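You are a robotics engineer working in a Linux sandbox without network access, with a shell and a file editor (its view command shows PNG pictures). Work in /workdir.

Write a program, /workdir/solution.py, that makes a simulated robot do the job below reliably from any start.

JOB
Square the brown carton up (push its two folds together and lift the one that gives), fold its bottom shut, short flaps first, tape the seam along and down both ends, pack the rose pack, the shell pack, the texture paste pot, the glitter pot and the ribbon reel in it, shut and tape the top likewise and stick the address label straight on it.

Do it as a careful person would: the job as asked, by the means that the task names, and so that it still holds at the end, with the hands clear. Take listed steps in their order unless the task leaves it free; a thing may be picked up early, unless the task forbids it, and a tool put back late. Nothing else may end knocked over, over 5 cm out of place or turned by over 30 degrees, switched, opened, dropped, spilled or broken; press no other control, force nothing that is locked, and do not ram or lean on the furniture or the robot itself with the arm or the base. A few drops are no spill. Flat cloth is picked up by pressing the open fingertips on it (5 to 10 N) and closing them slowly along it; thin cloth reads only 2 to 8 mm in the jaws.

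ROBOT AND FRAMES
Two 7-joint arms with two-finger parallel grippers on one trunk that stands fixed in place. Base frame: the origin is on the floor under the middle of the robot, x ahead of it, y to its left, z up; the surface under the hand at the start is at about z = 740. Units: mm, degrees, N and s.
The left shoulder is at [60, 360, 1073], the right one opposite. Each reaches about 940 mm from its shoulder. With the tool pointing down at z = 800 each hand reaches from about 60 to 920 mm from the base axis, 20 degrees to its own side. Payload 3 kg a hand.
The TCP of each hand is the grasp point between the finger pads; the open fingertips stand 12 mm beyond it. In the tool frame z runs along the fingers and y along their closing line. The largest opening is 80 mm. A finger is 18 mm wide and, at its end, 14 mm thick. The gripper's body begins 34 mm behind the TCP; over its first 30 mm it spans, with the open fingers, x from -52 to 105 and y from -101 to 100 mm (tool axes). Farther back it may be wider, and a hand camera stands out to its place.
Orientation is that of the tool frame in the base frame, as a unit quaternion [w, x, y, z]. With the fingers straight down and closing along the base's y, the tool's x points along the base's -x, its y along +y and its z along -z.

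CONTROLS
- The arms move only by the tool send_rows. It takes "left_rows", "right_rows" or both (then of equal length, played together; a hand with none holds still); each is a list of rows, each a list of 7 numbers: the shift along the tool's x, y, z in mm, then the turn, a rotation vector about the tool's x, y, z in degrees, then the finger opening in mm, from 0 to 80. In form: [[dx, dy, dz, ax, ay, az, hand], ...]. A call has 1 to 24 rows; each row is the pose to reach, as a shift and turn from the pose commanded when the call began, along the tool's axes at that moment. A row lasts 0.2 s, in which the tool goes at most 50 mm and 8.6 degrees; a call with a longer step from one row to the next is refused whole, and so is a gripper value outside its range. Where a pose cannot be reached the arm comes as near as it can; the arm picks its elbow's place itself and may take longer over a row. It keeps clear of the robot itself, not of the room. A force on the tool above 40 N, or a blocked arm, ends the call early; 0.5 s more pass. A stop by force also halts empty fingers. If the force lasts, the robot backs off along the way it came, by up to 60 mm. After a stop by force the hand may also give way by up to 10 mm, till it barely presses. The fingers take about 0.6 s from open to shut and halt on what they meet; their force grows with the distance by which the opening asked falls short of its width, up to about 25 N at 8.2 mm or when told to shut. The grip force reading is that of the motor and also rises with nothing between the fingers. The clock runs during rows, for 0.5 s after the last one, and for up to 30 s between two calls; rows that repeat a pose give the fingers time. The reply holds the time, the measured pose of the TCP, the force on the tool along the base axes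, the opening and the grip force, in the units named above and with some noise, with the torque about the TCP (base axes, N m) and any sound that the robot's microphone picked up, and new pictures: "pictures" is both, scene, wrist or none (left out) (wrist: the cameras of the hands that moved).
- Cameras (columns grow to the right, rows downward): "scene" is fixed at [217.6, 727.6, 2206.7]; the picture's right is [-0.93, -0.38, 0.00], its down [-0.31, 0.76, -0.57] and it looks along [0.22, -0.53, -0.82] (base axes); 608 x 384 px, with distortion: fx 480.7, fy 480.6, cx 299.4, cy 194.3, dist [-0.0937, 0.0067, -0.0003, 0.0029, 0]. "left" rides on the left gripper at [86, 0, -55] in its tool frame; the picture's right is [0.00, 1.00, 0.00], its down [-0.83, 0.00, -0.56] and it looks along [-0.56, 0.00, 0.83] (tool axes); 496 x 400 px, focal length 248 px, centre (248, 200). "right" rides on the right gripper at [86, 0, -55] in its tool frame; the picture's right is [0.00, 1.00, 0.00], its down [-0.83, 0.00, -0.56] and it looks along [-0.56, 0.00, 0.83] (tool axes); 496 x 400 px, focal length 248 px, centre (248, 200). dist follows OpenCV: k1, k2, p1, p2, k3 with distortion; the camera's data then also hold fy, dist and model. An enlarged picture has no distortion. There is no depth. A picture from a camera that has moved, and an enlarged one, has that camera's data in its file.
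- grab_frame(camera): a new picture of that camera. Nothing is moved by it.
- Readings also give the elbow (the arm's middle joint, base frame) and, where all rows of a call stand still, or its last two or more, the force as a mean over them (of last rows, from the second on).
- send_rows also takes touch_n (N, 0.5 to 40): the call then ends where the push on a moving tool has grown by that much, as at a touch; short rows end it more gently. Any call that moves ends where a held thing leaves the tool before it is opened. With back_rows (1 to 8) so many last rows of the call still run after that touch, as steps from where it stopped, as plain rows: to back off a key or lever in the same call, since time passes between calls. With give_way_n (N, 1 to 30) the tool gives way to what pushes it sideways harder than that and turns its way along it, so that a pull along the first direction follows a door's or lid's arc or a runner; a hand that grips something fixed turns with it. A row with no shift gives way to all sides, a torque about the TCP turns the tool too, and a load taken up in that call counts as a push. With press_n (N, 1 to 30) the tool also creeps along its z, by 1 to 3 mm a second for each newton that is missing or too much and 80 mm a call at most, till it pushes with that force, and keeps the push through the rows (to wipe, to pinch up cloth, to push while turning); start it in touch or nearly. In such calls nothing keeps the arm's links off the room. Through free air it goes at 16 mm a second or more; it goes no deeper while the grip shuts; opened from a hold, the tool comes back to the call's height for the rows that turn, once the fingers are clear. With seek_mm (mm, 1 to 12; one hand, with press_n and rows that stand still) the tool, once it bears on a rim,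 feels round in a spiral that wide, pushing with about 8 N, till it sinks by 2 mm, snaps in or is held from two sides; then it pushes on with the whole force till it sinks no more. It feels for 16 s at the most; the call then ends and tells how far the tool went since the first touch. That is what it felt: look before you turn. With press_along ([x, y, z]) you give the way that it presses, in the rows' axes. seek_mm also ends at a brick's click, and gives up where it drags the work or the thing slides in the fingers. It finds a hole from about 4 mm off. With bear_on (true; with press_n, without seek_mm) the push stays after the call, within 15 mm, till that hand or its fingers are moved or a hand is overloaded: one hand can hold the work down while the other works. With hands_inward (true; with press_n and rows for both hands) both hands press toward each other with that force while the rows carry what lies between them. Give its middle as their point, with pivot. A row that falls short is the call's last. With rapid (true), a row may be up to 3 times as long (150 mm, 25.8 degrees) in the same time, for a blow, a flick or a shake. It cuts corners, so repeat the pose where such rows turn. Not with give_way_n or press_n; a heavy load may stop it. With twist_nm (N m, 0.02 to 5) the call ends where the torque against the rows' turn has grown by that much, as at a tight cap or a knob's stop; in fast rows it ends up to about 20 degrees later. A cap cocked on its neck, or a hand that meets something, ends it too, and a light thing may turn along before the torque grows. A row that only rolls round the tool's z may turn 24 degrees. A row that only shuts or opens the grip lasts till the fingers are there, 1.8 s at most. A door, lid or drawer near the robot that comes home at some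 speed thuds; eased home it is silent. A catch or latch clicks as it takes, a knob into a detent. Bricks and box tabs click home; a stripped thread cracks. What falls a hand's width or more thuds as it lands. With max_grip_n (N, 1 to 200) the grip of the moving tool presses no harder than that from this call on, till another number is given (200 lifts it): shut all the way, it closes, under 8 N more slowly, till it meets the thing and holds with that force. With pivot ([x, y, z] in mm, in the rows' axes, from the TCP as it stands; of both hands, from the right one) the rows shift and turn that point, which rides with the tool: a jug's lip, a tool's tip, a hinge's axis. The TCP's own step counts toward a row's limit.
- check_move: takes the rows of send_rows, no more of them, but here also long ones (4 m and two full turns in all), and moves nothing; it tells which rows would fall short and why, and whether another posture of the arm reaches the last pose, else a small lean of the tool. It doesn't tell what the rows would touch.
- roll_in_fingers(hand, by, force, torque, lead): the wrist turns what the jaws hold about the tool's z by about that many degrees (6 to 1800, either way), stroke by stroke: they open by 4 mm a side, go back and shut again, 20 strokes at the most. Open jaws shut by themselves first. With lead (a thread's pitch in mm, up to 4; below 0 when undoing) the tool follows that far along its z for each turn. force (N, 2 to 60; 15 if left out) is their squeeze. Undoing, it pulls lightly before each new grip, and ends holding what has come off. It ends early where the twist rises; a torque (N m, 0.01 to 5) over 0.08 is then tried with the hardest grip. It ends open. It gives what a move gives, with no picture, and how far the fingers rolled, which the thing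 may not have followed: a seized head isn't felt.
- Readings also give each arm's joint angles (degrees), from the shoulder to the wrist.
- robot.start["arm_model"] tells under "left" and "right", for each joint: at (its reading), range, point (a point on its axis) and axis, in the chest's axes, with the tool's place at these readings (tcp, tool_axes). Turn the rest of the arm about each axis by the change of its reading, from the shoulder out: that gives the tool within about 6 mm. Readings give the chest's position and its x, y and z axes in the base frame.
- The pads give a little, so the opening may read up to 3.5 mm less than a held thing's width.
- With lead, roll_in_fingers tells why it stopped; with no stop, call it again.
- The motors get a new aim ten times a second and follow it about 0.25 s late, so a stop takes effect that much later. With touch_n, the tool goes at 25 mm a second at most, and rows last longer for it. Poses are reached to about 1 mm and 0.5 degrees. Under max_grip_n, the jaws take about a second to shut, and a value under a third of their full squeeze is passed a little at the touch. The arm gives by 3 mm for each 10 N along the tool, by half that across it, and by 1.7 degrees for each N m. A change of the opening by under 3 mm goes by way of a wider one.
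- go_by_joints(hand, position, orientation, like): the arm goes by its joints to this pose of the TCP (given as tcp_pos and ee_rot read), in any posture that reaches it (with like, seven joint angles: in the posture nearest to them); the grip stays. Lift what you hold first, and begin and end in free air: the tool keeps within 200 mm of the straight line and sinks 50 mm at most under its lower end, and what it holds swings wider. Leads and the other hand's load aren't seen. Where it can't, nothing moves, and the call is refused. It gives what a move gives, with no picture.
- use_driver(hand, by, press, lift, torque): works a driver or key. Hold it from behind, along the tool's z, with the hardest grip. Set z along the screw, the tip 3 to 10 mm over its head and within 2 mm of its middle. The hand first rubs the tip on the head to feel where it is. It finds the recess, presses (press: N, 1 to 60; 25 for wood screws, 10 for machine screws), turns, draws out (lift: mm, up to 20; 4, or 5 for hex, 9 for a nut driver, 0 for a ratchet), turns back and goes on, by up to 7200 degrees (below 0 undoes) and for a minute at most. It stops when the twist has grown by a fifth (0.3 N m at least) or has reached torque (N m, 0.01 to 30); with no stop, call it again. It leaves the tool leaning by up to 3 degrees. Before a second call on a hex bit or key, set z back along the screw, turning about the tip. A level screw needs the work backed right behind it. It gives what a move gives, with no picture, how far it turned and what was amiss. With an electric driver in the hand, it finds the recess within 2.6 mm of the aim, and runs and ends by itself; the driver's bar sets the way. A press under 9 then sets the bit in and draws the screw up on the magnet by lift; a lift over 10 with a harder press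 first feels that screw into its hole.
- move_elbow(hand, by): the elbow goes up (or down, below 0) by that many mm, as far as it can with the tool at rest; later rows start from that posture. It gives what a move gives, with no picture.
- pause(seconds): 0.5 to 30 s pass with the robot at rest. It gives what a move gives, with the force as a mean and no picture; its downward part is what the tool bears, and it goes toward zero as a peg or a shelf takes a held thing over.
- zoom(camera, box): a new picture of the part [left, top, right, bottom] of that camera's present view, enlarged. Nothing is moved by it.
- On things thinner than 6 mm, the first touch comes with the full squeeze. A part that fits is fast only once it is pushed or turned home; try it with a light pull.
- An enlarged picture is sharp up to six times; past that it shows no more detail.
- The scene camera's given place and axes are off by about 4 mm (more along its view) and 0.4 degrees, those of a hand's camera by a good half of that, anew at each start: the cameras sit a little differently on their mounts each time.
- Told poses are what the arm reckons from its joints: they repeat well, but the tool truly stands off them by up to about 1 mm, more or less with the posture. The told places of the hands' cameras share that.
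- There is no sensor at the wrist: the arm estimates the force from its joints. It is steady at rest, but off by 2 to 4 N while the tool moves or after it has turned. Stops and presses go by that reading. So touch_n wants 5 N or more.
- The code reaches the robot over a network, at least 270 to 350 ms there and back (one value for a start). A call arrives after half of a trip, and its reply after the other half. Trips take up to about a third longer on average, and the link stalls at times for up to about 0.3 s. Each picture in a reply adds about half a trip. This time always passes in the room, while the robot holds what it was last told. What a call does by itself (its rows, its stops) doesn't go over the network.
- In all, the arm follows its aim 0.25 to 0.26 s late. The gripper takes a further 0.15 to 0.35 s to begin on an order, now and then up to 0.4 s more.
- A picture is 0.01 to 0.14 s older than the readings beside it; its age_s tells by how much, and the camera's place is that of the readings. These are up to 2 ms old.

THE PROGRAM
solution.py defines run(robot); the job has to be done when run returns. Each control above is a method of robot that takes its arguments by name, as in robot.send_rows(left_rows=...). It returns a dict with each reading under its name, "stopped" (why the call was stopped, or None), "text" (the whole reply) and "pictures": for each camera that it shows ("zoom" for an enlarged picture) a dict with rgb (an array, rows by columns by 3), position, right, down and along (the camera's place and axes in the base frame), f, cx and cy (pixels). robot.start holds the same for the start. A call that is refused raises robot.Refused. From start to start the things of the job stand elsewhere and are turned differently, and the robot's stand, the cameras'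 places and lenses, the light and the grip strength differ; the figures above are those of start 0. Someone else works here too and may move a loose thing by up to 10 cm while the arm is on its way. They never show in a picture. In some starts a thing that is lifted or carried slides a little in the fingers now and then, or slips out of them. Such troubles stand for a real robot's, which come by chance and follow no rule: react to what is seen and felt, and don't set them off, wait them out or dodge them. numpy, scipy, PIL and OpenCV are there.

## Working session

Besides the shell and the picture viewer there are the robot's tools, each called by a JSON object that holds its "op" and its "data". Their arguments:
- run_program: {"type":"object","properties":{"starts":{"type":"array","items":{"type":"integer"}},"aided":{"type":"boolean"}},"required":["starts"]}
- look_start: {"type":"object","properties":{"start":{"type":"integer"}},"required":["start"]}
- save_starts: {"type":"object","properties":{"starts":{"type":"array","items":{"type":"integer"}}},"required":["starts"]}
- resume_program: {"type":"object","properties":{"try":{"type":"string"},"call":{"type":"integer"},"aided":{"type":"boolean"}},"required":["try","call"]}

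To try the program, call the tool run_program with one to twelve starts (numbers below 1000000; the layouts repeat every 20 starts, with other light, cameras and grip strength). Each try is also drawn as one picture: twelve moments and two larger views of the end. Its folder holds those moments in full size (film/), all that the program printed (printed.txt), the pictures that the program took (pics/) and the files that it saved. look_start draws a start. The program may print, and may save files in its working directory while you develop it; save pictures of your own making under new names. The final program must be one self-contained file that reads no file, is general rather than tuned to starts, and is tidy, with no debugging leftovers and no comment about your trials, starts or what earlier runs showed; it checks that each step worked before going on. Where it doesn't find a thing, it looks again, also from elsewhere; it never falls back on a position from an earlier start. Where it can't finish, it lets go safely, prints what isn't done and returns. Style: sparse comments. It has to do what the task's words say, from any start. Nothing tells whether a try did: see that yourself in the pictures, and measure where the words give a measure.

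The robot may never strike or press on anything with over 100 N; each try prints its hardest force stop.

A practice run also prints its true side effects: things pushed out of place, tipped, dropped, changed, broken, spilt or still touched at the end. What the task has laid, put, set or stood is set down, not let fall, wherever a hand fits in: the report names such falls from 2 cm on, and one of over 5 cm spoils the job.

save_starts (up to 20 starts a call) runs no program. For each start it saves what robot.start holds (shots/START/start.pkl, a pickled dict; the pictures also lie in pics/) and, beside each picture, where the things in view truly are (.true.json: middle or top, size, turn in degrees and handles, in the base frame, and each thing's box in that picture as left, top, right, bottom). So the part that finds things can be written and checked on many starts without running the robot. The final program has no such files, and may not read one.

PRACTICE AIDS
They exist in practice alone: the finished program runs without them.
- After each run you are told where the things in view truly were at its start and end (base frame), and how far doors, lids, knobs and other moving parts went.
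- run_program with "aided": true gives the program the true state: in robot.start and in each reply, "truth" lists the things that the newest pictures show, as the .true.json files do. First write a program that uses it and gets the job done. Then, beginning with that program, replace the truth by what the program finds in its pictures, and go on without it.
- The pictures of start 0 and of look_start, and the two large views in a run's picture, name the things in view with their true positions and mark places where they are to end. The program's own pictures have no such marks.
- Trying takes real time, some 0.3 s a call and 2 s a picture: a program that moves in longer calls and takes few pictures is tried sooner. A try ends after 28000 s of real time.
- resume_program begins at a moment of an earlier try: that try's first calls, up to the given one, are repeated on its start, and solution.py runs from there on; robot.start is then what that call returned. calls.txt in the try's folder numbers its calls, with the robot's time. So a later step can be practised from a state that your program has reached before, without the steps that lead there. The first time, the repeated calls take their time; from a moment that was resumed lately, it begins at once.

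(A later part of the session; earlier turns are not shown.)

{"op": "run_program", "data": {"starts": [0,1,2,3,4,5,6,7,8,9], "aided": true}}

```text
start 0: the program crashed; ended at 7 s after 5 calls; force stops 0; side effects: none; picture: runs/026_start0/film.png
truly, at the start (base frame, mm): brown carton middle [626.0, -282.0, 742.0], turned -112.0 degrees; rose pack middle [578.0, 126.0, 761.0], turned -101.0 degrees; brown carton inside top [585.0, -265.0, 813.0], turned -112.0 degrees; shell pack middle [556.0, 9.0, 759.0], turned -101.0 degrees; texture paste pot middle [670.0, 129.0, 766.0], turned -101.0 degrees; glitter pot middle [655.0, 51.0, 765.0], turned -101.0 degrees; ribbon reel middle [640.0, -28.0, 759.0], turned -101.0 degrees; address label middle [756.0, 55.0, 815.0], turned -91.0 degrees; order board middle [611.0, 59.0, 743.0], turned -101.0 degrees; brown carton back bottom flap middle [494.0, -379.0, 751.0], turned to 0.0 degrees (shut 90.0, open 0.0); brown carton back wall middle [574.0, -412.0, 751.0], turned to 178.0 degrees (shut 90.0, open 0.0); brown carton front bottom flap middle [546.0, -250.0, 742.0], turned to 0.0 degrees (shut 90.0, open 0.0); brown carton left bottom flap middle [561.0, -223.0, 748.0], turned to 0.0 degrees (shut 90.0, open 0.0); brown carton back top flap middle [654.0, -444.0, 751.0], turned to 0.0 degrees (shut 90.0, open 0.0); brown carton left wall middle [637.0, -254.0, 748.0], turned to 2.0 degrees (shut 90.0, open 0.0); label feeder middle [794.0, 54.0, 777.0], turned -91.0 degrees
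truly, at the end (base frame, mm): brown carton middle [626.0, -282.0, 742.0], turned -112.0 degrees; rose pack middle [578.0, 126.0, 761.0], turned -101.0 degrees; brown carton inside top [585.0, -265.0, 813.0], turned -112.0 degrees; shell pack middle [556.0, 9.0, 759.0], turned -101.0 degrees; texture paste pot middle [670.0, 129.0, 766.0], turned -101.0 degrees; glitter pot middle [655.0, 51.0, 765.0], turned -101.0 degrees; ribbon reel middle [640.0, -28.0, 759.0], turned -101.0 degrees; address label middle [756.0, 55.0, 815.0], turned -91.0 degrees; order board middle [611.0, 59.0, 743.0], turned -101.0 degrees; label feeder middle [794.0, 54.0, 777.0], turned -91.0 degrees; brown carton left bottom flap middle [561.0, -223.0, 748.0], turned to 0.0 degrees (shut 90.0, open 0.0); brown carton left wall middle [637.0, -254.0, 748.0], turned to 2.0 degrees (shut 90.0, open 0.0); brown carton front bottom flap middle [546.0, -250.0, 742.0], turned to 0.0 degrees (shut 90.0, open 0.0); brown carton left top flap middle [714.0, -285.0, 748.0], turned to 0.0 degrees (shut 90.0, open 0.0)
truly, parts that move: brown carton back bottom flap turns from 90 (shut) to 0 (open) degrees: 0 at the start, 0 to 0 on the way, 0 at the end; brown carton back wall turns from 90 (shut) to 0 (open) degrees: 178 at the start, 178 to 178 on the way, 178 at the end; brown carton front bottom flap turns from 90 (shut) to 0 (open) degrees: 0 at the start, 0 to 0 on the way, 0 at the end; brown carton left bottom flap turns from 90 (shut) to 0 (open) degrees: 0 at the start, 0 to 0 on the way, 0 at the end; brown carton back top flap turns from 90 (shut) to 0 (open) degrees: 0 at the start, 0 to 0 on the way, 0 at the end; brown carton left wall turns from 90 (shut) to 0 (open) degrees: 2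 at the start, 2 to 2 on the way, 2 at the end; brown carton left top flap turns from 90 (shut) to 0 (open) degrees: 0 at the start, 0 to 0 on the way, 0 at the end
  return _methods._mean(a, axis=axis, dtype=dtype,
  ret = ret.dtype.type(ret / rcount)
Traceback (most recent call last):
  File "solution.py", line 319, in run
    A.path({'left':[over(mid('address label'),300)],'right':[over(mid('teal tape gun'),350)]},hold=1); shot('left','b1'); shot('right','b2')
                                                             ~~~~^^^^^^^^^^^^^^^^^^^^^^^^^^
  File "solution.py", line 315, in over
    return vec(p[0],p[1],740+hgt)-R@vec(86,0,-55),R
               ~^^^
IndexError: invalid index to scalar variable.

start 1: the program crashed; ended at 8 s after 5 calls; force stops 0; side effects: none; picture: runs/026_start1/film.png
truly, at the start (base frame, mm): brown carton middle [657.0, -148.0, 742.0], turned -114.0 degrees; rose pack middle [599.0, 88.0, 761.0], turned 86.0 degrees; brown carton inside top [616.0, -130.0, 813.0], turned -114.0 degrees; shell pack middle [607.0, 208.0, 759.0], turned 86.0 degrees; texture paste pot middle [507.0, 74.0, 766.0], turned 86.0 degrees; glitter pot middle [513.0, 154.0, 765.0], turned 86.0 degrees; ribbon reel middle [518.0, 234.0, 759.0], turned 86.0 degrees; address label middle [708.0, 75.0, 815.0], turned -83.0 degrees; brown carton back wall middle [600.0, -276.0, 751.0], turned to 178.0 degrees (shut 90.0, open 0.0); brown carton back bottom flap middle [521.0, -241.0, 751.0], turned to 0.0 degrees (shut 90.0, open 0.0); brown carton right wall middle [588.0, -304.0, 744.0], turned to 2.0 degrees (shut 90.0, open 0.0); brown carton front bottom flap middle [578.0, -113.0, 742.0], turned to 0.0 degrees (shut 90.0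, open 0.0); brown carton left wall middle [669.0, -121.0, 748.0], turned to 2.0 degrees (shut 90.0, open 0.0); brown carton right bottom flap middle [512.0, -270.0, 744.0], turned to -0.0 degrees (shut 90.0, open 0.0); brown carton left bottom flap middle [594.0, -87.0, 748.0], turned to 0.0 degrees (shut 90.0, open 0.0); brown carton back top flap middle [679.0, -311.0, 751.0], turned to 0.0 degrees (shut 90.0, open 0.0)
truly, at the end (base frame, mm): brown carton middle [657.0, -148.0, 742.0], turned -114.0 degrees; rose pack middle [599.0, 88.0, 761.0], turned 86.0 degrees; brown carton inside top [616.0, -130.0, 813.0], turned -114.0 degrees; shell pack middle [607.0, 208.0, 759.0], turned 86.0 degrees; texture paste pot middle [507.0, 74.0, 766.0], turned 86.0 degrees; glitter pot middle [513.0, 154.0, 765.0], turned 86.0 degrees; ribbon reel middle [518.0, 234.0, 759.0], turned 86.0 degrees; address label middle [708.0, 75.0, 815.0], turned -83.0 degrees; label feeder middle [746.0, 79.0, 777.0], turned -83.0 degrees; order board middle [558.0, 151.0, 743.0], turned 86.0 degrees; brown carton left bottom flap middle [594.0, -87.0, 748.0], turned to 0.0 degrees (shut 90.0, open 0.0); brown carton front bottom flap middle [578.0, -113.0, 742.0], turned to 0.0 degrees (shut 90.0, open 0.0); brown carton left wall middle [669.0, -121.0, 748.0], turned to 2.0 degrees (shut 90.0, open 0.0); brown carton left top flap middle [744.0, -154.0, 748.0], turned to 0.0 degrees (shut 90.0, open 0.0); brown carton front top flap middle [736.0, -183.0, 742.0], turned to 0.0 degrees (shut 90.0, open 0.0)
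truly, parts that move: brown carton back wall turns from 90 (shut) to 0 (open) degrees: 178 at the start, 178 to 178 on the way, 178 at the end; brown carton back bottom flap turns from 90 (shut) to 0 (open) degrees: 0 at the start, 0 to 0 on the way, 0 at the end; brown carton right wall turns from 90 (shut) to 0 (open) degrees: 2 at the start, 2 to 2 on the way, 2 at the end; brown carton front bottom flap turns from 90 (shut) to 0 (open) degrees: 0 at the start, 0 to 0 on the way, 0 at the end; brown carton left wall turns from 90 (shut) to 0 (open) degrees: 2 at the start, 2 to 2 on the way, 2 at the end; brown carton right bottom flap turns from 90 (shut) to 0 (open) degrees: -0 at the start, -0 to -0 on the way, -0 at the end; brown carton left bottom flap turns from 90 (shut) to 0 (open) degrees: 0 at the start, 0 to 0 on the way, 0 at the end; brown carton back top flap turns from 90 (shut) to 0 (open) degrees: 0 at the start, 0 to 0 on the way, 0 at the end
  return _methods._mean(a, axis=axis, dtype=dtype,
  ret = ret.dtype.type(ret / rcount)
Traceback (most recent call last):
  File "solution.py", line 319, in run
    A.path({'left':[over(mid('address label'),300)],'right':[over(mid('teal tape gun'),350)]},hold=1); shot('left','b1'); shot('right','b2')
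                                                             ~~~~^^^^^^^^^^^^^^^^^^^^^^^^^^
  File "solution.py", line 315, in over
    return vec(p[0],p[1],740+hgt)-R@vec(86,0,-55),R
               ~^^^
IndexError: invalid index to scalar variable.

start 2: the program crashed; ended at 7 s after 5 calls; force stops 0; side effects: none; picture: runs/026_start2/film.png
truly, at the start (base frame, mm): brown carton middle [667.0, -186.0, 742.0], turned -88.0 degrees; rose pack middle [526.0, 189.0, 761.0], turned -105.0 degrees; brown carton inside top [622.0, -188.0, 813.0], turned -88.0 degrees; shell pack middle [496.0, 73.0, 759.0], turned -105.0 degrees; texture paste pot middle [618.0, 186.0, 766.0], turned -105.0 degrees; glitter pot middle [598.0, 109.0, 765.0], turned -105.0 degrees; ribbon reel middle [578.0, 31.0, 759.0], turned -105.0 degrees; address label middle [735.0, 115.0, 815.0], turned -71.0 degrees; order board middle [555.0, 120.0, 743.0], turned -105.0 degrees; brown carton back bottom flap middle [586.0, -330.0, 751.0], turned to 0.0 degrees (shut 90.0, open 0.0); brown carton right bottom flap middle [591.0, -360.0, 744.0], turned to -0.0 degrees (shut 90.0, open 0.0); brown carton front bottom flap middle [581.0, -190.0, 742.0], turned to 0.0 degrees (shut 90.0, open 0.0); label feeder middle [771.0, 128.0, 777.0], turned -71.0 degrees; brown carton left bottom flap middle [583.0, -160.0, 748.0], turned to 0.0 degrees (shut 90.0, open 0.0); brown carton back wall middle [672.0, -326.0, 751.0], turned to 178.0 degrees (shut 90.0, open 0.0); brown carton right wall middle [674.0, -356.0, 744.0], turned to 2.0 degrees (shut 90.0, open 0.0)
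truly, at the end (base frame, mm): brown carton middle [667.0, -186.0, 742.0], turned -88.0 degrees; rose pack middle [526.0, 189.0, 761.0], turned -105.0 degrees; brown carton inside top [622.0, -188.0, 813.0], turned -88.0 degrees; shell pack middle [496.0, 73.0, 759.0], turned -105.0 degrees; texture paste pot middle [618.0, 186.0, 766.0], turned -105.0 degrees; glitter pot middle [598.0, 109.0, 765.0], turned -105.0 degrees; ribbon reel middle [578.0, 31.0, 759.0], turned -105.0 degrees; address label middle [735.0, 115.0, 815.0], turned -71.0 degrees; order board middle [555.0, 120.0, 743.0], turned -105.0 degrees; label feeder middle [771.0, 128.0, 777.0], turned -71.0 degrees; brown carton left bottom flap middle [583.0, -160.0, 748.0], turned to 0.0 degrees (shut 90.0, open 0.0); brown carton left wall middle [666.0, -156.0, 748.0], turned to 2.0 degrees (shut 90.0, open 0.0); brown carton left top flap middle [748.0, -153.0, 748.0], turned to 0.0 degrees (shut 90.0, open 0.0); brown carton front bottom flap middle [581.0, -190.0, 742.0], turned to 0.0 degrees (shut 90.0, open 0.0); brown carton front top flap middle [753.0, -183.0, 742.0], turned to 0.0 degrees (shut 90.0, open 0.0)
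truly, parts that move: brown carton back bottom flap turns from 90 (shut) to 0 (open) degrees: 0 at the start, 0 to 0 on the way, 0 at the end; brown carton right bottom flap turns from 90 (shut) to 0 (open) degrees: -0 at the start, -0 to -0 on the way, -0 at the end; brown carton front bottom flap turns from 90 (shut) to 0 (open) degrees: 0 at the start, 0 to 0 on the way, 0 at the end; brown carton left bottom flap turns from 90 (shut) to 0 (open) degrees: 0 at the start, 0 to 0 on the way, 0 at the end; brown carton back wall turns from 90 (shut) to 0 (open) degrees: 178 at the start, 178 to 178 on the way, 178 at the end; brown carton right wall turns from 90 (shut) to 0 (open) degrees: 2 at the start, 2 to 2 on the way, 2 at the end; brown carton left wall turns from 90 (shut) to 0 (open) degrees: 2 at the start, 2 to 2 on the way, 2 at the end; brown carton left top flap turns from 90 (shut) to 0 (open) degrees: 0 at the start, 0 to 0 on the way, 0 at the end
  return _methods._mean(a, axis=axis, dtype=dtype,
  ret = ret.dtype.type(ret / rcount)
Traceback (most recent call last):
  File "solution.py", line 319, in run
    A.path({'left':[over(mid('address label'),300)],'right':[over(mid('teal tape gun'),350)]},hold=1); shot('left','b1'); shot('right','b2')
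                                                             ~~~~^^^^^^^^^^^^^^^^^^^^^^^^^^
  File "solution.py", line 315, in over
    return vec(p[0],p[1],740+hgt)-R@vec(86,0,-55),R
               ~^^^
IndexError: invalid index to scalar variable.

start 3: the program crashed; ended at 8 s after 5 calls; force stops 0; side effects: none; picture: runs/026_start3/film.png
truly, at the start (base frame, mm): brown carton middle [622.0, -297.0, 742.0], turned -95.0 degrees; rose pack middle [668.0, -13.0, 761.0], turned 109.0 degrees; brown carton inside top [578.0, -294.0, 813.0], turned -95.0 degrees; shell pack middle [629.0, 100.0, 759.0], turned 109.0 degrees; texture paste pot middle [590.0, -61.0, 766.0], turned 109.0 degrees; glitter pot middle [564.0, 14.0, 765.0], turned 109.0 degrees; ribbon reel middle [537.0, 90.0, 759.0], turned 109.0 degrees; address label middle [778.0, 11.0, 815.0], turned -103.0 degrees; order board middle [606.0, 29.0, 743.0], turned 109.0 degrees; brown carton back bottom flap middle [524.0, -430.0, 751.0], turned to 0.0 degrees (shut 90.0, open 0.0); brown carton front bottom flap middle [536.0, -290.0, 742.0], turned to 0.0 degrees (shut 90.0, open 0.0); brown carton left bottom flap middle [542.0, -260.0, 748.0], turned to 0.0 degrees (shut 90.0, open 0.0); brown carton back wall middle [610.0, -437.0, 751.0], turned to 178.0 degrees (shut 90.0, open 0.0); brown carton left wall middle [625.0, -267.0, 748.0], turned to 2.0 degrees (shut 90.0, open 0.0); brown carton back top flap middle [696.0, -444.0, 751.0], turned to 0.0 degrees (shut 90.0, open 0.0); label feeder middle [815.0, 2.0, 777.0], turned -103.0 degrees
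truly, at the end (base frame, mm): brown carton middle [622.0, -297.0, 742.0], turned -95.0 degrees; rose pack middle [668.0, -13.0, 761.0], turned 109.0 degrees; brown carton inside top [578.0, -294.0, 813.0], turned -95.0 degrees; shell pack middle [629.0, 100.0, 759.0], turned 109.0 degrees; texture paste pot middle [590.0, -61.0, 766.0], turned 109.0 degrees; glitter pot middle [564.0, 14.0, 765.0], turned 109.0 degrees; ribbon reel middle [537.0, 90.0, 759.0], turned 109.0 degrees; address label middle [778.0, 11.0, 815.0], turned -103.0 degrees; order board middle [606.0, 29.0, 743.0], turned 109.0 degrees; label feeder middle [815.0, 2.0, 777.0], turned -103.0 degrees; brown carton left wall middle [625.0, -267.0, 748.0], turned to 2.0 degrees (shut 90.0, open 0.0); brown carton left top flap middle [707.0, -274.0, 748.0], turned to 0.0 degrees (shut 90.0, open 0.0); brown carton left bottom flap middle [542.0, -260.0, 748.0], turned to 0.0 degrees (shut 90.0, open 0.0); brown carton front top flap middle [708.0, -305.0, 742.0], turned to 0.0 degrees (shut 90.0, open 0.0); brown carton front bottom flap middle [536.0, -290.0, 742.0], turned to 0.0 degrees (shut 90.0, open 0.0); carton leaflet middle [903.0, -306.0, 873.0], turned -86.0 degrees
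truly, parts that move: brown carton back bottom flap turns from 90 (shut) to 0 (open) degrees: 0 at the start, 0 to 0 on the way, 0 at the end; brown carton front bottom flap turns from 90 (shut) to 0 (open) degrees: 0 at the start, 0 to 0 on the way, 0 at the end; brown carton left bottom flap turns from 90 (shut) to 0 (open) degrees: 0 at the start, 0 to 0 on the way, 0 at the end; brown carton back wall turns from 90 (shut) to 0 (open) degrees: 178 at the start, 178 to 178 on the way, 178 at the end; brown carton left wall turns from 90 (shut) to 0 (open) degrees: 2 at the start, 2 to 2 on the way, 2 at the end; brown carton back top flap turns from 90 (shut) to 0 (open) degrees: 0 at the start, 0 to 0 on the way, 0 at the end; brown carton left top flap turns from 90 (shut) to 0 (open) degrees: 0 at the start, 0 to 0 on the way, 0 at the end; brown carton front top flap turns from 90 (shut) to 0 (open) degrees: 0 at the start, 0 to 0 on the way, 0 at the end
  return _methods._mean(a, axis=axis, dtype=dtype,
  ret = ret.dtype.type(ret / rcount)
Traceback (most recent call last):
  File "solution.py", line 319, in run
    A.path({'left':[over(mid('address label'),300)],'right':[over(mid('teal tape gun'),350)]},hold=1); shot('left','b1'); shot('right','b2')
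                                                             ~~~~^^^^^^^^^^^^^^^^^^^^^^^^^^
  File "solution.py", line 315, in over
    return vec(p[0],p[1],740+hgt)-R@vec(86,0,-55),R
               ~^^^
IndexError: invalid index to scalar variable.

start 4: the program crashed; ended at 7 s after 5 calls; force stops 0; side effects: none; picture: runs/026_start4/film.png
truly, at the start (base frame, mm): brown carton middle [600.0, -111.0, 742.0], turned -103.0 degrees; rose pack middle [567.0, 290.0, 761.0], turned -93.0 degrees; brown carton inside top [556.0, -101.0, 813.0], turned -103.0 degrees; shell pack middle [561.0, 170.0, 759.0], turned -93.0 degrees; texture paste pot middle [658.0, 305.0, 766.0], turned -93.0 degrees; glitter pot middle [654.0, 226.0, 765.0], turned -93.0 degrees; ribbon reel middle [650.0, 146.0, 759.0], turned -93.0 degrees; address label middle [785.0, 159.0, 815.0], turned -81.0 degrees; brown carton back wall middle [567.0, -247.0, 751.0], turned to 178.0 degrees (shut 90.0, open 0.0); brown carton left wall middle [607.0, -82.0, 748.0], turned to 2.0 degrees (shut 90.0, open 0.0); brown carton back top flap middle [651.0, -267.0, 751.0], turned to 0.0 degrees (shut 90.0, open 0.0); brown carton back bottom flap middle [483.0, -227.0, 751.0], turned to 0.0 degrees (shut 90.0, open 0.0); brown carton right wall middle [560.0, -277.0, 744.0], turned to 2.0 degrees (shut 90.0, open 0.0); brown carton front top flap middle [684.0, -131.0, 742.0], turned to 0.0 degrees (shut 90.0, open 0.0); brown carton left top flap middle [687.0, -101.0, 748.0], turned to 0.0 degrees (shut 90.0, open 0.0); brown carton front bottom flap middle [516.0, -91.0, 742.0], turned to 0.0 degrees (shut 90.0, open 0.0)
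truly, at the end (base frame, mm): brown carton middle [600.0, -111.0, 742.0], turned -103.0 degrees; rose pack middle [567.0, 290.0, 761.0], turned -93.0 degrees; brown carton inside top [556.0, -101.0, 813.0], turned -103.0 degrees; shell pack middle [561.0, 170.0, 759.0], turned -93.0 degrees; texture paste pot middle [658.0, 305.0, 766.0], turned -93.0 degrees; glitter pot middle [654.0, 226.0, 765.0], turned -93.0 degrees; ribbon reel middle [650.0, 146.0, 759.0], turned -93.0 degrees; address label middle [785.0, 159.0, 815.0], turned -81.0 degrees; order board middle [609.0, 228.0, 743.0], turned -93.0 degrees; label feeder middle [823.0, 165.0, 777.0], turned -81.0 degrees; brown carton left wall middle [607.0, -82.0, 748.0], turned to 2.0 degrees (shut 90.0, open 0.0); brown carton left bottom flap middle [527.0, -63.0, 748.0], turned to 0.0 degrees (shut 90.0, open 0.0); brown carton left top flap middle [687.0, -101.0, 748.0], turned to 0.0 degrees (shut 90.0, open 0.0); brown carton front bottom flap middle [516.0, -91.0, 742.0], turned to 0.0 degrees (shut 90.0, open 0.0); brown carton front top flap middle [684.0, -131.0, 742.0], turned to 0.0 degrees (shut 90.0, open 0.0)
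truly, parts that move: brown carton back wall turns from 90 (shut) to 0 (open) degrees: 178 at the start, 178 to 178 on the way, 178 at the end; brown carton left wall turns from 90 (shut) to 0 (open) degrees: 2 at the start, 2 to 2 on the way, 2 at the end; brown carton back top flap turns from 90 (shut) to 0 (open) degrees: 0 at the start, 0 to 0 on the way, 0 at the end; brown carton back bottom flap turns from 90 (shut) to 0 (open) degrees: 0 at the start, 0 to 0 on the way, 0 at the end; brown carton right wall turns from 90 (shut) to 0 (open) degrees: 2 at the start, 2 to 2 on the way, 2 at the end; brown carton front top flap turns from 90 (shut) to 0 (open) degrees: 0 at the start, 0 to 0 on the way, 0 at the end; brown carton left top flap turns from 90 (shut) to 0 (open) degrees: 0 at the start, 0 to 0 on the way, 0 at the end; brown carton front bottom flap turns from 90 (shut) to 0 (open) degrees: 0 at the start, 0 to 0 on the way, 0 at the end
  return _methods._mean(a, axis=axis, dtype=dtype,
  ret = ret.dtype.type(ret / rcount)
Traceback (most recent call last):
  File "solution.py", line 319, in run
    A.path({'left':[over(mid('address label'),300)],'right':[over(mid('teal tape gun'),350)]},hold=1); shot('left','b1'); shot('right','b2')
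                                                             ~~~~^^^^^^^^^^^^^^^^^^^^^^^^^^
  File "solution.py", line 315, in over
    return vec(p[0],p[1],740+hgt)-R@vec(86,0,-55),R
               ~^^^
IndexError: invalid index to scalar variable.

start 5: the program ran to its end; ended at 16 s after 10 calls; force stops 0; side effects: none; picture: runs/026_start5/film.png
truly, at the start (base frame, mm): rose pack middle [539.0, 110.0, 761.0], turned 93.0 degrees; brown carton inside top [452.0, -285.0, 813.0], turned -84.0 degrees; shell pack middle [532.0, 230.0, 759.0], turned 93.0 degrees; texture paste pot middle [450.0, 86.0, 766.0], turned 93.0 degrees; glitter pot middle [446.0, 166.0, 765.0], turned 93.0 degrees; ribbon reel middle [441.0, 246.0, 759.0], turned 93.0 degrees; address label middle [682.0, 38.0, 815.0], turned -81.0 degrees; brown carton back top flap middle [596.0, -412.0, 751.0], turned to 0.0 degrees (shut 90.0, open 0.0); brown carton back wall middle [510.0, -420.0, 751.0], turned to 178.0 degrees (shut 90.0, open 0.0); label feeder middle [720.0, 44.0, 777.0], turned -81.0 degrees; brown carton back bottom flap middle [424.0, -428.0, 751.0], turned to 0.0 degrees (shut 90.0, open 0.0); brown carton front top flap middle [583.0, -272.0, 742.0], turned to 0.0 degrees (shut 90.0, open 0.0); brown carton left top flap middle [576.0, -243.0, 748.0], turned to 0.0 degrees (shut 90.0, open 0.0); brown carton left wall middle [494.0, -251.0, 748.0], turned to 2.0 degrees (shut 90.0, open 0.0); teal tape gun middle [597.0, -630.0, 769.0], turned -9.0 degrees; brown carton front bottom flap middle [411.0, -289.0, 742.0], turned to 0.0 degrees (shut 90.0, open 0.0)
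truly, at the end (base frame, mm): brown carton middle [497.0, -281.0, 742.0], turned -84.0 degrees; rose pack middle [539.0, 110.0, 761.0], turned 93.0 degrees; brown carton inside top [452.0, -285.0, 813.0], turned -84.0 degrees; shell pack middle [532.0, 230.0, 759.0], turned 93.0 degrees; texture paste pot middle [450.0, 86.0, 766.0], turned 93.0 degrees; glitter pot middle [446.0, 166.0, 765.0], turned 93.0 degrees; ribbon reel middle [441.0, 246.0, 759.0], turned 93.0 degrees; address label middle [682.0, 38.0, 815.0], turned -81.0 degrees; brown carton back top flap middle [596.0, -412.0, 751.0], turned to 0.0 degrees (shut 90.0, open 0.0); brown carton front top flap middle [583.0, -272.0, 742.0], turned to 0.0 degrees (shut 90.0, open 0.0); brown carton back wall middle [510.0, -420.0, 751.0], turned to 178.0 degrees (shut 90.0, open 0.0); brown carton left top flap middle [576.0, -243.0, 748.0], turned to 0.0 degrees (shut 90.0, open 0.0); brown carton left wall middle [494.0, -251.0, 748.0], turned to 2.0 degrees (shut 90.0, open 0.0); brown carton back bottom flap middle [424.0, -428.0, 751.0], turned to 0.0 degrees (shut 90.0, open 0.0); brown carton left bottom flap middle [412.0, -259.0, 748.0], turned to 0.0 degrees (shut 90.0, open 0.0); brown carton front bottom flap middle [411.0, -289.0, 742.0], turned to 0.0 degrees (shut 90.0, open 0.0)
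truly, parts that move: brown carton back top flap turns from 90 (shut) to 0 (open) degrees: 0 at the start, 0 to 0 on the way, 0 at the end; brown carton back wall turns from 90 (shut) to 0 (open) degrees: 178 at the start, 178 to 178 on the way, 178 at the end; brown carton back bottom flap turns from 90 (shut) to 0 (open) degrees: 0 at the start, 0 to 0 on the way, 0 at the end; brown carton front top flap turns from 90 (shut) to 0 (open) degrees: 0 at the start, 0 to 0 on the way, 0 at the end; brown carton left top flap turns from 90 (shut) to 0 (open) degrees: 0 at the start, 0 to 0 on the way, 0 at the end; brown carton left wall turns from 90 (shut) to 0 (open) degrees: 2 at the start, 2 to 2 on the way, 2 at the end; brown carton front bottom flap turns from 90 (shut) to 0 (open) degrees: 0 at the start, 0 to 0 on the way, 0 at the end; brown carton right top flap turns from 90 (shut) to 0 (open) degrees: -0 at the start, -0 to -0 on the way, -0 at the end

start 6: the program crashed; ended at 7 s after 5 calls; force stops 0; side effects: none; picture: runs/026_start6/film.png
truly, at the start (base frame, mm): brown carton middle [639.0, -241.0, 742.0], turned -60.0 degrees; rose pack middle [685.0, -34.0, 761.0], turned 85.0 degrees; brown carton inside top [600.0, -263.0, 813.0], turned -60.0 degrees; shell pack middle [696.0, 86.0, 759.0], turned 85.0 degrees; texture paste pot middle [594.0, -46.0, 766.0], turned 85.0 degrees; glitter pot middle [601.0, 34.0, 765.0], turned 85.0 degrees; ribbon reel middle [608.0, 114.0, 759.0], turned 85.0 degrees; address label middle [813.0, 58.0, 815.0], turned -110.0 degrees; brown carton left bottom flap middle [552.0, -256.0, 748.0], turned to 0.0 degrees (shut 90.0, open 0.0); brown carton front bottom flap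 middle [564.0, -284.0, 742.0], turned to 0.0 degrees (shut 90.0, open 0.0); brown carton left wall middle [624.0, -215.0, 748.0], turned to 2.0 degrees (shut 90.0, open 0.0); order board middle [646.0, 30.0, 743.0], turned 85.0 degrees; brown carton back bottom flap middle [633.0, -405.0, 751.0], turned to 0.0 degrees (shut 90.0, open 0.0); brown carton back wall middle [708.0, -362.0, 751.0], turned to 178.0 degrees (shut 90.0, open 0.0); brown carton left top flap middle [695.0, -174.0, 748.0], turned to 0.0 degrees (shut 90.0, open 0.0); brown carton front top flap middle [714.0, -198.0, 742.0], turned to 0.0 degrees (shut 90.0, open 0.0)
truly, at the end (base frame, mm): brown carton middle [639.0, -241.0, 742.0], turned -60.0 degrees; rose pack middle [685.0, -34.0, 761.0], turned 85.0 degrees; brown carton inside top [600.0, -263.0, 813.0], turned -60.0 degrees; shell pack middle [696.0, 86.0, 759.0], turned 85.0 degrees; texture paste pot middle [594.0, -46.0, 766.0], turned 85.0 degrees; glitter pot middle [601.0, 34.0, 765.0], turned 85.0 degrees; ribbon reel middle [608.0, 114.0, 759.0], turned 85.0 degrees; address label middle [813.0, 58.0, 815.0], turned -110.0 degrees; order board middle [646.0, 30.0, 743.0], turned 85.0 degrees; label feeder middle [849.0, 45.0, 777.0], turned -110.0 degrees; brown carton left top flap middle [695.0, -174.0, 748.0], turned to 0.0 degrees (shut 90.0, open 0.0); brown carton front top flap middle [714.0, -198.0, 742.0], turned to 0.0 degrees (shut 90.0, open 0.0); brown carton left wall middle [624.0, -215.0, 748.0], turned to 2.0 degrees (shut 90.0, open 0.0); brown carton left bottom flap middle [552.0, -256.0, 748.0], turned to 0.0 degrees (shut 90.0, open 0.0); brown carton front bottom flap middle [564.0, -284.0, 742.0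], turned to 0.0 degrees (shut 90.0, open 0.0); brown carton back top flap middle [783.0, -320.0, 751.0], turned to 0.0 degrees (shut 90.0, open 0.0)
truly, parts that move: brown carton left bottom flap turns from 90 (shut) to 0 (open) degrees: 0 at the start, 0 to 0 on the way, 0 at the end; brown carton front bottom flap turns from 90 (shut) to 0 (open) degrees: 0 at the start, 0 to 0 on the way, 0 at the end; brown carton left wall turns from 90 (shut) to 0 (open) degrees: 2 at the start, 2 to 2 on the way, 2 at the end; brown carton back bottom flap turns from 90 (shut) to 0 (open) degrees: 0 at the start, 0 to 0 on the way, 0 at the end; brown carton back wall turns from 90 (shut) to 0 (open) degrees: 178 at the start, 178 to 178 on the way, 178 at the end; brown carton left top flap turns from 90 (shut) to 0 (open) degrees: 0 at the start, 0 to 0 on the way, 0 at the end; brown carton front top flap turns from 90 (shut) to 0 (open) degrees: 0 at the start, 0 to 0 on the way, 0 at the end; brown carton back top flap turns from 90 (shut) to 0 (open) degrees: 0 at the start, 0 to 0 on the way, 0 at the end
  return _methods._mean(a, axis=axis, dtype=dtype,
  ret = ret.dtype.type(ret / rcount)
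Traceback (most recent call last):
  File "solution.py", line 319, in run
    A.path({'left':[over(mid('address label'),300)],'right':[over(mid('teal tape gun'),350)]},hold=1); shot('left','b1'); shot('right','b2')
                                                             ~~~~^^^^^^^^^^^^^^^^^^^^^^^^^^
  File "solution.py", line 315, in over
    return vec(p[0],p[1],740+hgt)-R@vec(86,0,-55),R
               ~^^^
IndexError: invalid index to scalar variable.

start 7: the program crashed; ended at 7 s after 5 calls; force stops 0; side effects: none; picture: runs/026_start7/film.png
truly, at the start (base frame, mm): brown carton middle [518.0, -141.0, 742.0], turned -89.0 degrees; rose pack middle [438.0, 238.0, 761.0], turned -85.0 degrees; brown carton inside top [474.0, -142.0, 813.0], turned -89.0 degrees; shell pack middle [448.0, 118.0, 759.0], turned -85.0 degrees; texture paste pot middle [526.0, 265.0, 766.0], turned -85.0 degrees; glitter pot middle [533.0, 185.0, 765.0], turned -85.0 degrees; ribbon reel middle [539.0, 105.0, 759.0], turned -85.0 degrees; address label middle [641.0, 83.0, 815.0], turned -66.0 degrees; order board middle [488.0, 181.0, 743.0], turned -85.0 degrees; brown carton left wall middle [518.0, -111.0, 748.0], turned to 2.0 degrees (shut 90.0, open 0.0); brown carton left top flap middle [601.0, -110.0, 748.0], turned to 0.0 degrees (shut 90.0, open 0.0); brown carton front top flap middle [605.0, -140.0, 742.0], turned to 0.0 degrees (shut 90.0, open 0.0); brown carton back wall middle [520.0, -281.0, 751.0], turned to 178.0 degrees (shut 90.0, open 0.0); brown carton back top flap middle [606.0, -280.0, 751.0], turned to 0.0 degrees (shut 90.0, open 0.0); label feeder middle [676.0, 99.0, 777.0], turned -66.0 degrees; brown carton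 left bottom flap middle [436.0, -112.0, 748.0], turned to 0.0 degrees (shut 90.0, open 0.0)
truly, at the end (base frame, mm): brown carton middle [518.0, -141.0, 742.0], turned -89.0 degrees; rose pack middle [438.0, 238.0, 761.0], turned -85.0 degrees; brown carton inside top [474.0, -142.0, 813.0], turned -89.0 degrees; shell pack middle [448.0, 118.0, 759.0], turned -85.0 degrees; texture paste pot middle [526.0, 265.0, 766.0], turned -85.0 degrees; glitter pot middle [533.0, 185.0, 765.0], turned -85.0 degrees; ribbon reel middle [539.0, 105.0, 759.0], turned -85.0 degrees; address label middle [641.0, 83.0, 815.0], turned -66.0 degrees; order board middle [488.0, 181.0, 743.0], turned -85.0 degrees; label feeder middle [676.0, 99.0, 777.0], turned -66.0 degrees; brown carton left wall middle [518.0, -111.0, 748.0], turned to 2.0 degrees (shut 90.0, open 0.0); brown carton left top flap middle [601.0, -110.0, 748.0], turned to 0.0 degrees (shut 90.0, open 0.0); brown carton left bottom flap middle [436.0, -112.0, 748.0], turned to 0.0 degrees (shut 90.0, open 0.0); brown carton front top flap middle [605.0, -140.0, 742.0], turned to 0.0 degrees (shut 90.0, open 0.0); brown carton front bottom flap middle [432.0, -142.0, 742.0], turned to 0.0 degrees (shut 90.0, open 0.0)
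truly, parts that move: brown carton left wall turns from 90 (shut) to 0 (open) degrees: 2 at the start, 2 to 2 on the way, 2 at the end; brown carton left top flap turns from 90 (shut) to 0 (open) degrees: 0 at the start, 0 to 0 on the way, 0 at the end; brown carton front top flap turns from 90 (shut) to 0 (open) degrees: 0 at the start, 0 to 0 on the way, 0 at the end; brown carton back wall turns from 90 (shut) to 0 (open) degrees: 178 at the start, 178 to 178 on the way, 178 at the end; brown carton back top flap turns from 90 (shut) to 0 (open) degrees: 0 at the start, 0 to 0 on the way, 0 at the end; brown carton left bottom flap turns from 90 (shut) to 0 (open) degrees: 0 at the start, 0 to 0 on the way, 0 at the end; brown carton front bottom flap turns from 90 (shut) to 0 (open) degrees: 0 at the start, 0 to 0 on the way, 0 at the end
  return _methods._mean(a, axis=axis, dtype=dtype,
  ret = ret.dtype.type(ret / rcount)
Traceback (most recent call last):
  File "solution.py", line 319, in run
    A.path({'left':[over(mid('address label'),300)],'right':[over(mid('teal tape gun'),350)]},hold=1); shot('left','b1'); shot('right','b2')
                                                             ~~~~^^^^^^^^^^^^^^^^^^^^^^^^^^
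  File "solution.py", line 315, in over
    return vec(p[0],p[1],740+hgt)-R@vec(86,0,-55),R
               ~^^^
IndexError: invalid index to scalar variable.

start 8: the program crashed; ended at 7 s after 5 calls; force stops 0; side effects: none; picture: runs/026_start8/film.png
truly, at the start (base frame, mm): brown carton middle [534.0, -247.0, 742.0], turned -66.0 degrees; rose pack middle [498.0, 27.0, 761.0], turned 74.0 degrees; brown carton inside top [494.0, -266.0, 813.0], turned -66.0 degrees; shell pack middle [532.0, 142.0, 759.0], turned 74.0 degrees; texture paste pot middle [406.0, 33.0, 766.0], turned 74.0 degrees; glitter pot middle [428.0, 110.0, 765.0], turned 74.0 degrees; ribbon reel middle [451.0, 187.0, 759.0], turned 74.0 degrees; address label middle [661.0, 60.0, 815.0], turned -111.0 degrees; brown carton front bottom flap middle [456.0, -283.0, 742.0], turned to 0.0 degrees (shut 90.0, open 0.0); brown carton left bottom flap middle [447.0, -254.0, 748.0], turned to 0.0 degrees (shut 90.0, open 0.0); order board middle [472.0, 97.0, 743.0], turned 74.0 degrees; brown carton back bottom flap middle [513.0, -410.0, 751.0], turned to 0.0 degrees (shut 90.0, open 0.0); brown carton left wall middle [522.0, -220.0, 748.0], turned to 2.0 degrees (shut 90.0, open 0.0); brown carton back wall middle [592.0, -375.0, 751.0], turned to 178.0 degrees (shut 90.0, open 0.0); label feeder middle [696.0, 46.0, 777.0], turned -111.0 degrees; brown carton left top flap middle [597.0, -186.0, 748.0], turned to 0.0 degrees (shut 90.0, open 0.0)
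truly, at the end (base frame, mm): brown carton middle [534.0, -247.0, 742.0], turned -66.0 degrees; rose pack middle [498.0, 27.0, 761.0], turned 74.0 degrees; brown carton inside top [494.0, -266.0, 813.0], turned -66.0 degrees; shell pack middle [532.0, 142.0, 759.0], turned 74.0 degrees; texture paste pot middle [406.0, 33.0, 766.0], turned 74.0 degrees; glitter pot middle [428.0, 110.0, 765.0], turned 74.0 degrees; ribbon reel middle [451.0, 187.0, 759.0], turned 74.0 degrees; address label middle [661.0, 60.0, 815.0], turned -111.0 degrees; order board middle [472.0, 97.0, 743.0], turned 74.0 degrees; label feeder middle [696.0, 46.0, 777.0], turned -111.0 degrees; brown carton left top flap middle [597.0, -186.0, 748.0], turned to 0.0 degrees (shut 90.0, open 0.0); brown carton left wall middle [522.0, -220.0, 748.0], turned to 2.0 degrees (shut 90.0, open 0.0); brown carton front top flap middle [613.0, -212.0, 742.0], turned to 0.0 degrees (shut 90.0, open 0.0); brown carton left bottom flap middle [447.0, -254.0, 748.0], turned to 0.0 degrees (shut 90.0, open 0.0)
truly, parts that move: brown carton front bottom flap turns from 90 (shut) to 0 (open) degrees: 0 at the start, 0 to 0 on the way, 0 at the end; brown carton left bottom flap turns from 90 (shut) to 0 (open) degrees: 0 at the start, 0 to 0 on the way, 0 at the end; brown carton back bottom flap turns from 90 (shut) to 0 (open) degrees: 0 at the start, 0 to 0 on the way, 0 at the end; brown carton left wall turns from 90 (shut) to 0 (open) degrees: 2 at the start, 2 to 2 on the way, 2 at the end; brown carton back wall turns from 90 (shut) to 0 (open) degrees: 178 at the start, 178 to 178 on the way, 178 at the end; brown carton left top flap turns from 90 (shut) to 0 (open) degrees: 0 at the start,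 0 to 0 on the way, 0 at the end; brown carton front top flap turns from 90 (shut) to 0 (open) degrees: 0 at the start, 0 to 0 on the way, 0 at the end
  return _methods._mean(a, axis=axis, dtype=dtype,
  ret = ret.dtype.type(ret / rcount)
Traceback (most recent call last):
  File "solution.py", line 319, in run
    A.path({'left':[over(mid('address label'),300)],'right':[over(mid('teal tape gun'),350)]},hold=1); shot('left','b1'); shot('right','b2')
                                                             ~~~~^^^^^^^^^^^^^^^^^^^^^^^^^^
  File "solution.py", line 315, in over
    return vec(p[0],p[1],740+hgt)-R@vec(86,0,-55),R
               ~^^^
IndexError: invalid index to scalar variable.

start 9: the program crashed; ended at 8 s after 5 calls; force stops 0; side effects: none; picture: runs/026_start9/film.png
truly, at the start (base frame, mm): rose pack middle [529.0, 378.0, 761.0], turned -93.0 degrees; brown carton inside top [516.0, -176.0, 813.0], turned -59.0 degrees; shell pack middle [522.0, 258.0, 759.0], turned -93.0 degrees; texture paste pot middle [620.0, 393.0, 766.0], turned -93.0 degrees; glitter pot middle [616.0, 313.0, 765.0], turned -93.0 degrees; ribbon reel middle [611.0, 234.0, 759.0], turned -93.0 degrees; address label middle [735.0, 169.0, 815.0], turned -79.0 degrees; order board middle [571.0, 316.0, 743.0], turned -93.0 degrees; brown carton left wall middle [539.0, -128.0, 748.0], turned to 2.0 degrees (shut 90.0, open 0.0); brown carton left bottom flap middle [468.0, -170.0, 748.0], turned to 0.0 degrees (shut 90.0, open 0.0); brown carton front bottom flap middle [480.0, -197.0, 742.0], turned to 0.0 degrees (shut 90.0, open 0.0); brown carton left top flap middle [610.0, -86.0, 748.0], turned to 0.0 degrees (shut 90.0, open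 0.0); brown carton front top flap middle [629.0, -110.0, 742.0], turned to 0.0 degrees (shut 90.0, open 0.0); brown carton back wall middle [626.0, -274.0, 751.0], turned to 178.0 degrees (shut 90.0, open 0.0); brown carton back bottom flap middle [551.0, -318.0, 751.0], turned to 0.0 degrees (shut 90.0, open 0.0); brown carton back top flap middle [700.0, -230.0, 751.0], turned to 0.0 degrees (shut 90.0, open 0.0)
truly, at the end (base frame, mm): rose pack middle [529.0, 378.0, 761.0], turned -93.0 degrees; brown carton inside top [516.0, -176.0, 813.0], turned -59.0 degrees; shell pack middle [522.0, 258.0, 759.0], turned -93.0 degrees; texture paste pot middle [620.0, 393.0, 766.0], turned -93.0 degrees; glitter pot middle [616.0, 313.0, 765.0], turned -93.0 degrees; ribbon reel middle [611.0, 234.0, 759.0], turned -93.0 degrees; address label middle [735.0, 169.0, 815.0], turned -79.0 degrees; order board middle [571.0, 316.0, 743.0], turned -93.0 degrees; label feeder middle [772.0, 176.0, 777.0], turned -79.0 degrees
truly, parts that move: brown carton left wall turns from 90 (shut) to 0 (open) degrees: 2 at the start, 2 to 2 on the way, 2 at the end; brown carton left bottom flap turns from 90 (shut) to 0 (open) degrees: 0 at the start, 0 to 0 on the way, 0 at the end; brown carton front bottom flap turns from 90 (shut) to 0 (open) degrees: 0 at the start, 0 to 0 on the way, 0 at the end; brown carton left top flap turns from 90 (shut) to 0 (open) degrees: 0 at the start, 0 to 0 on the way, 0 at the end; brown carton front top flap turns from 90 (shut) to 0 (open) degrees: 0 at the start, 0 to 0 on the way, 0 at the end; brown carton back wall turns from 90 (shut) to 0 (open) degrees: 178 at the start, 178 to 178 on the way, 178 at the end; brown carton back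 bottom flap turns from 90 (shut) to 0 (open) degrees: 0 at the start, 0 to 0 on the way, 0 at the end; brown carton back top flap turns from 90 (shut) to 0 (open) degrees: 0 at the start, 0 to 0 on the way, 0 at the end
  return _methods._mean(a, axis=axis, dtype=dtype,
  ret = ret.dtype.type(ret / rcount)
Traceback (most recent call last):
  File "solution.py", line 319, in run
    A.path({'left':[over(mid('address label'),300)],'right':[over(mid('teal tape gun'),350)]},hold=1); shot('left','b1'); shot('right','b2')
                                                             ~~~~^^^^^^^^^^^^^^^^^^^^^^^^^^
  File "solution.py", line 315, in over
    return vec(p[0],p[1],740+hgt)-R@vec(86,0,-55),R
               ~^^^
IndexError: invalid index to scalar variable.
```

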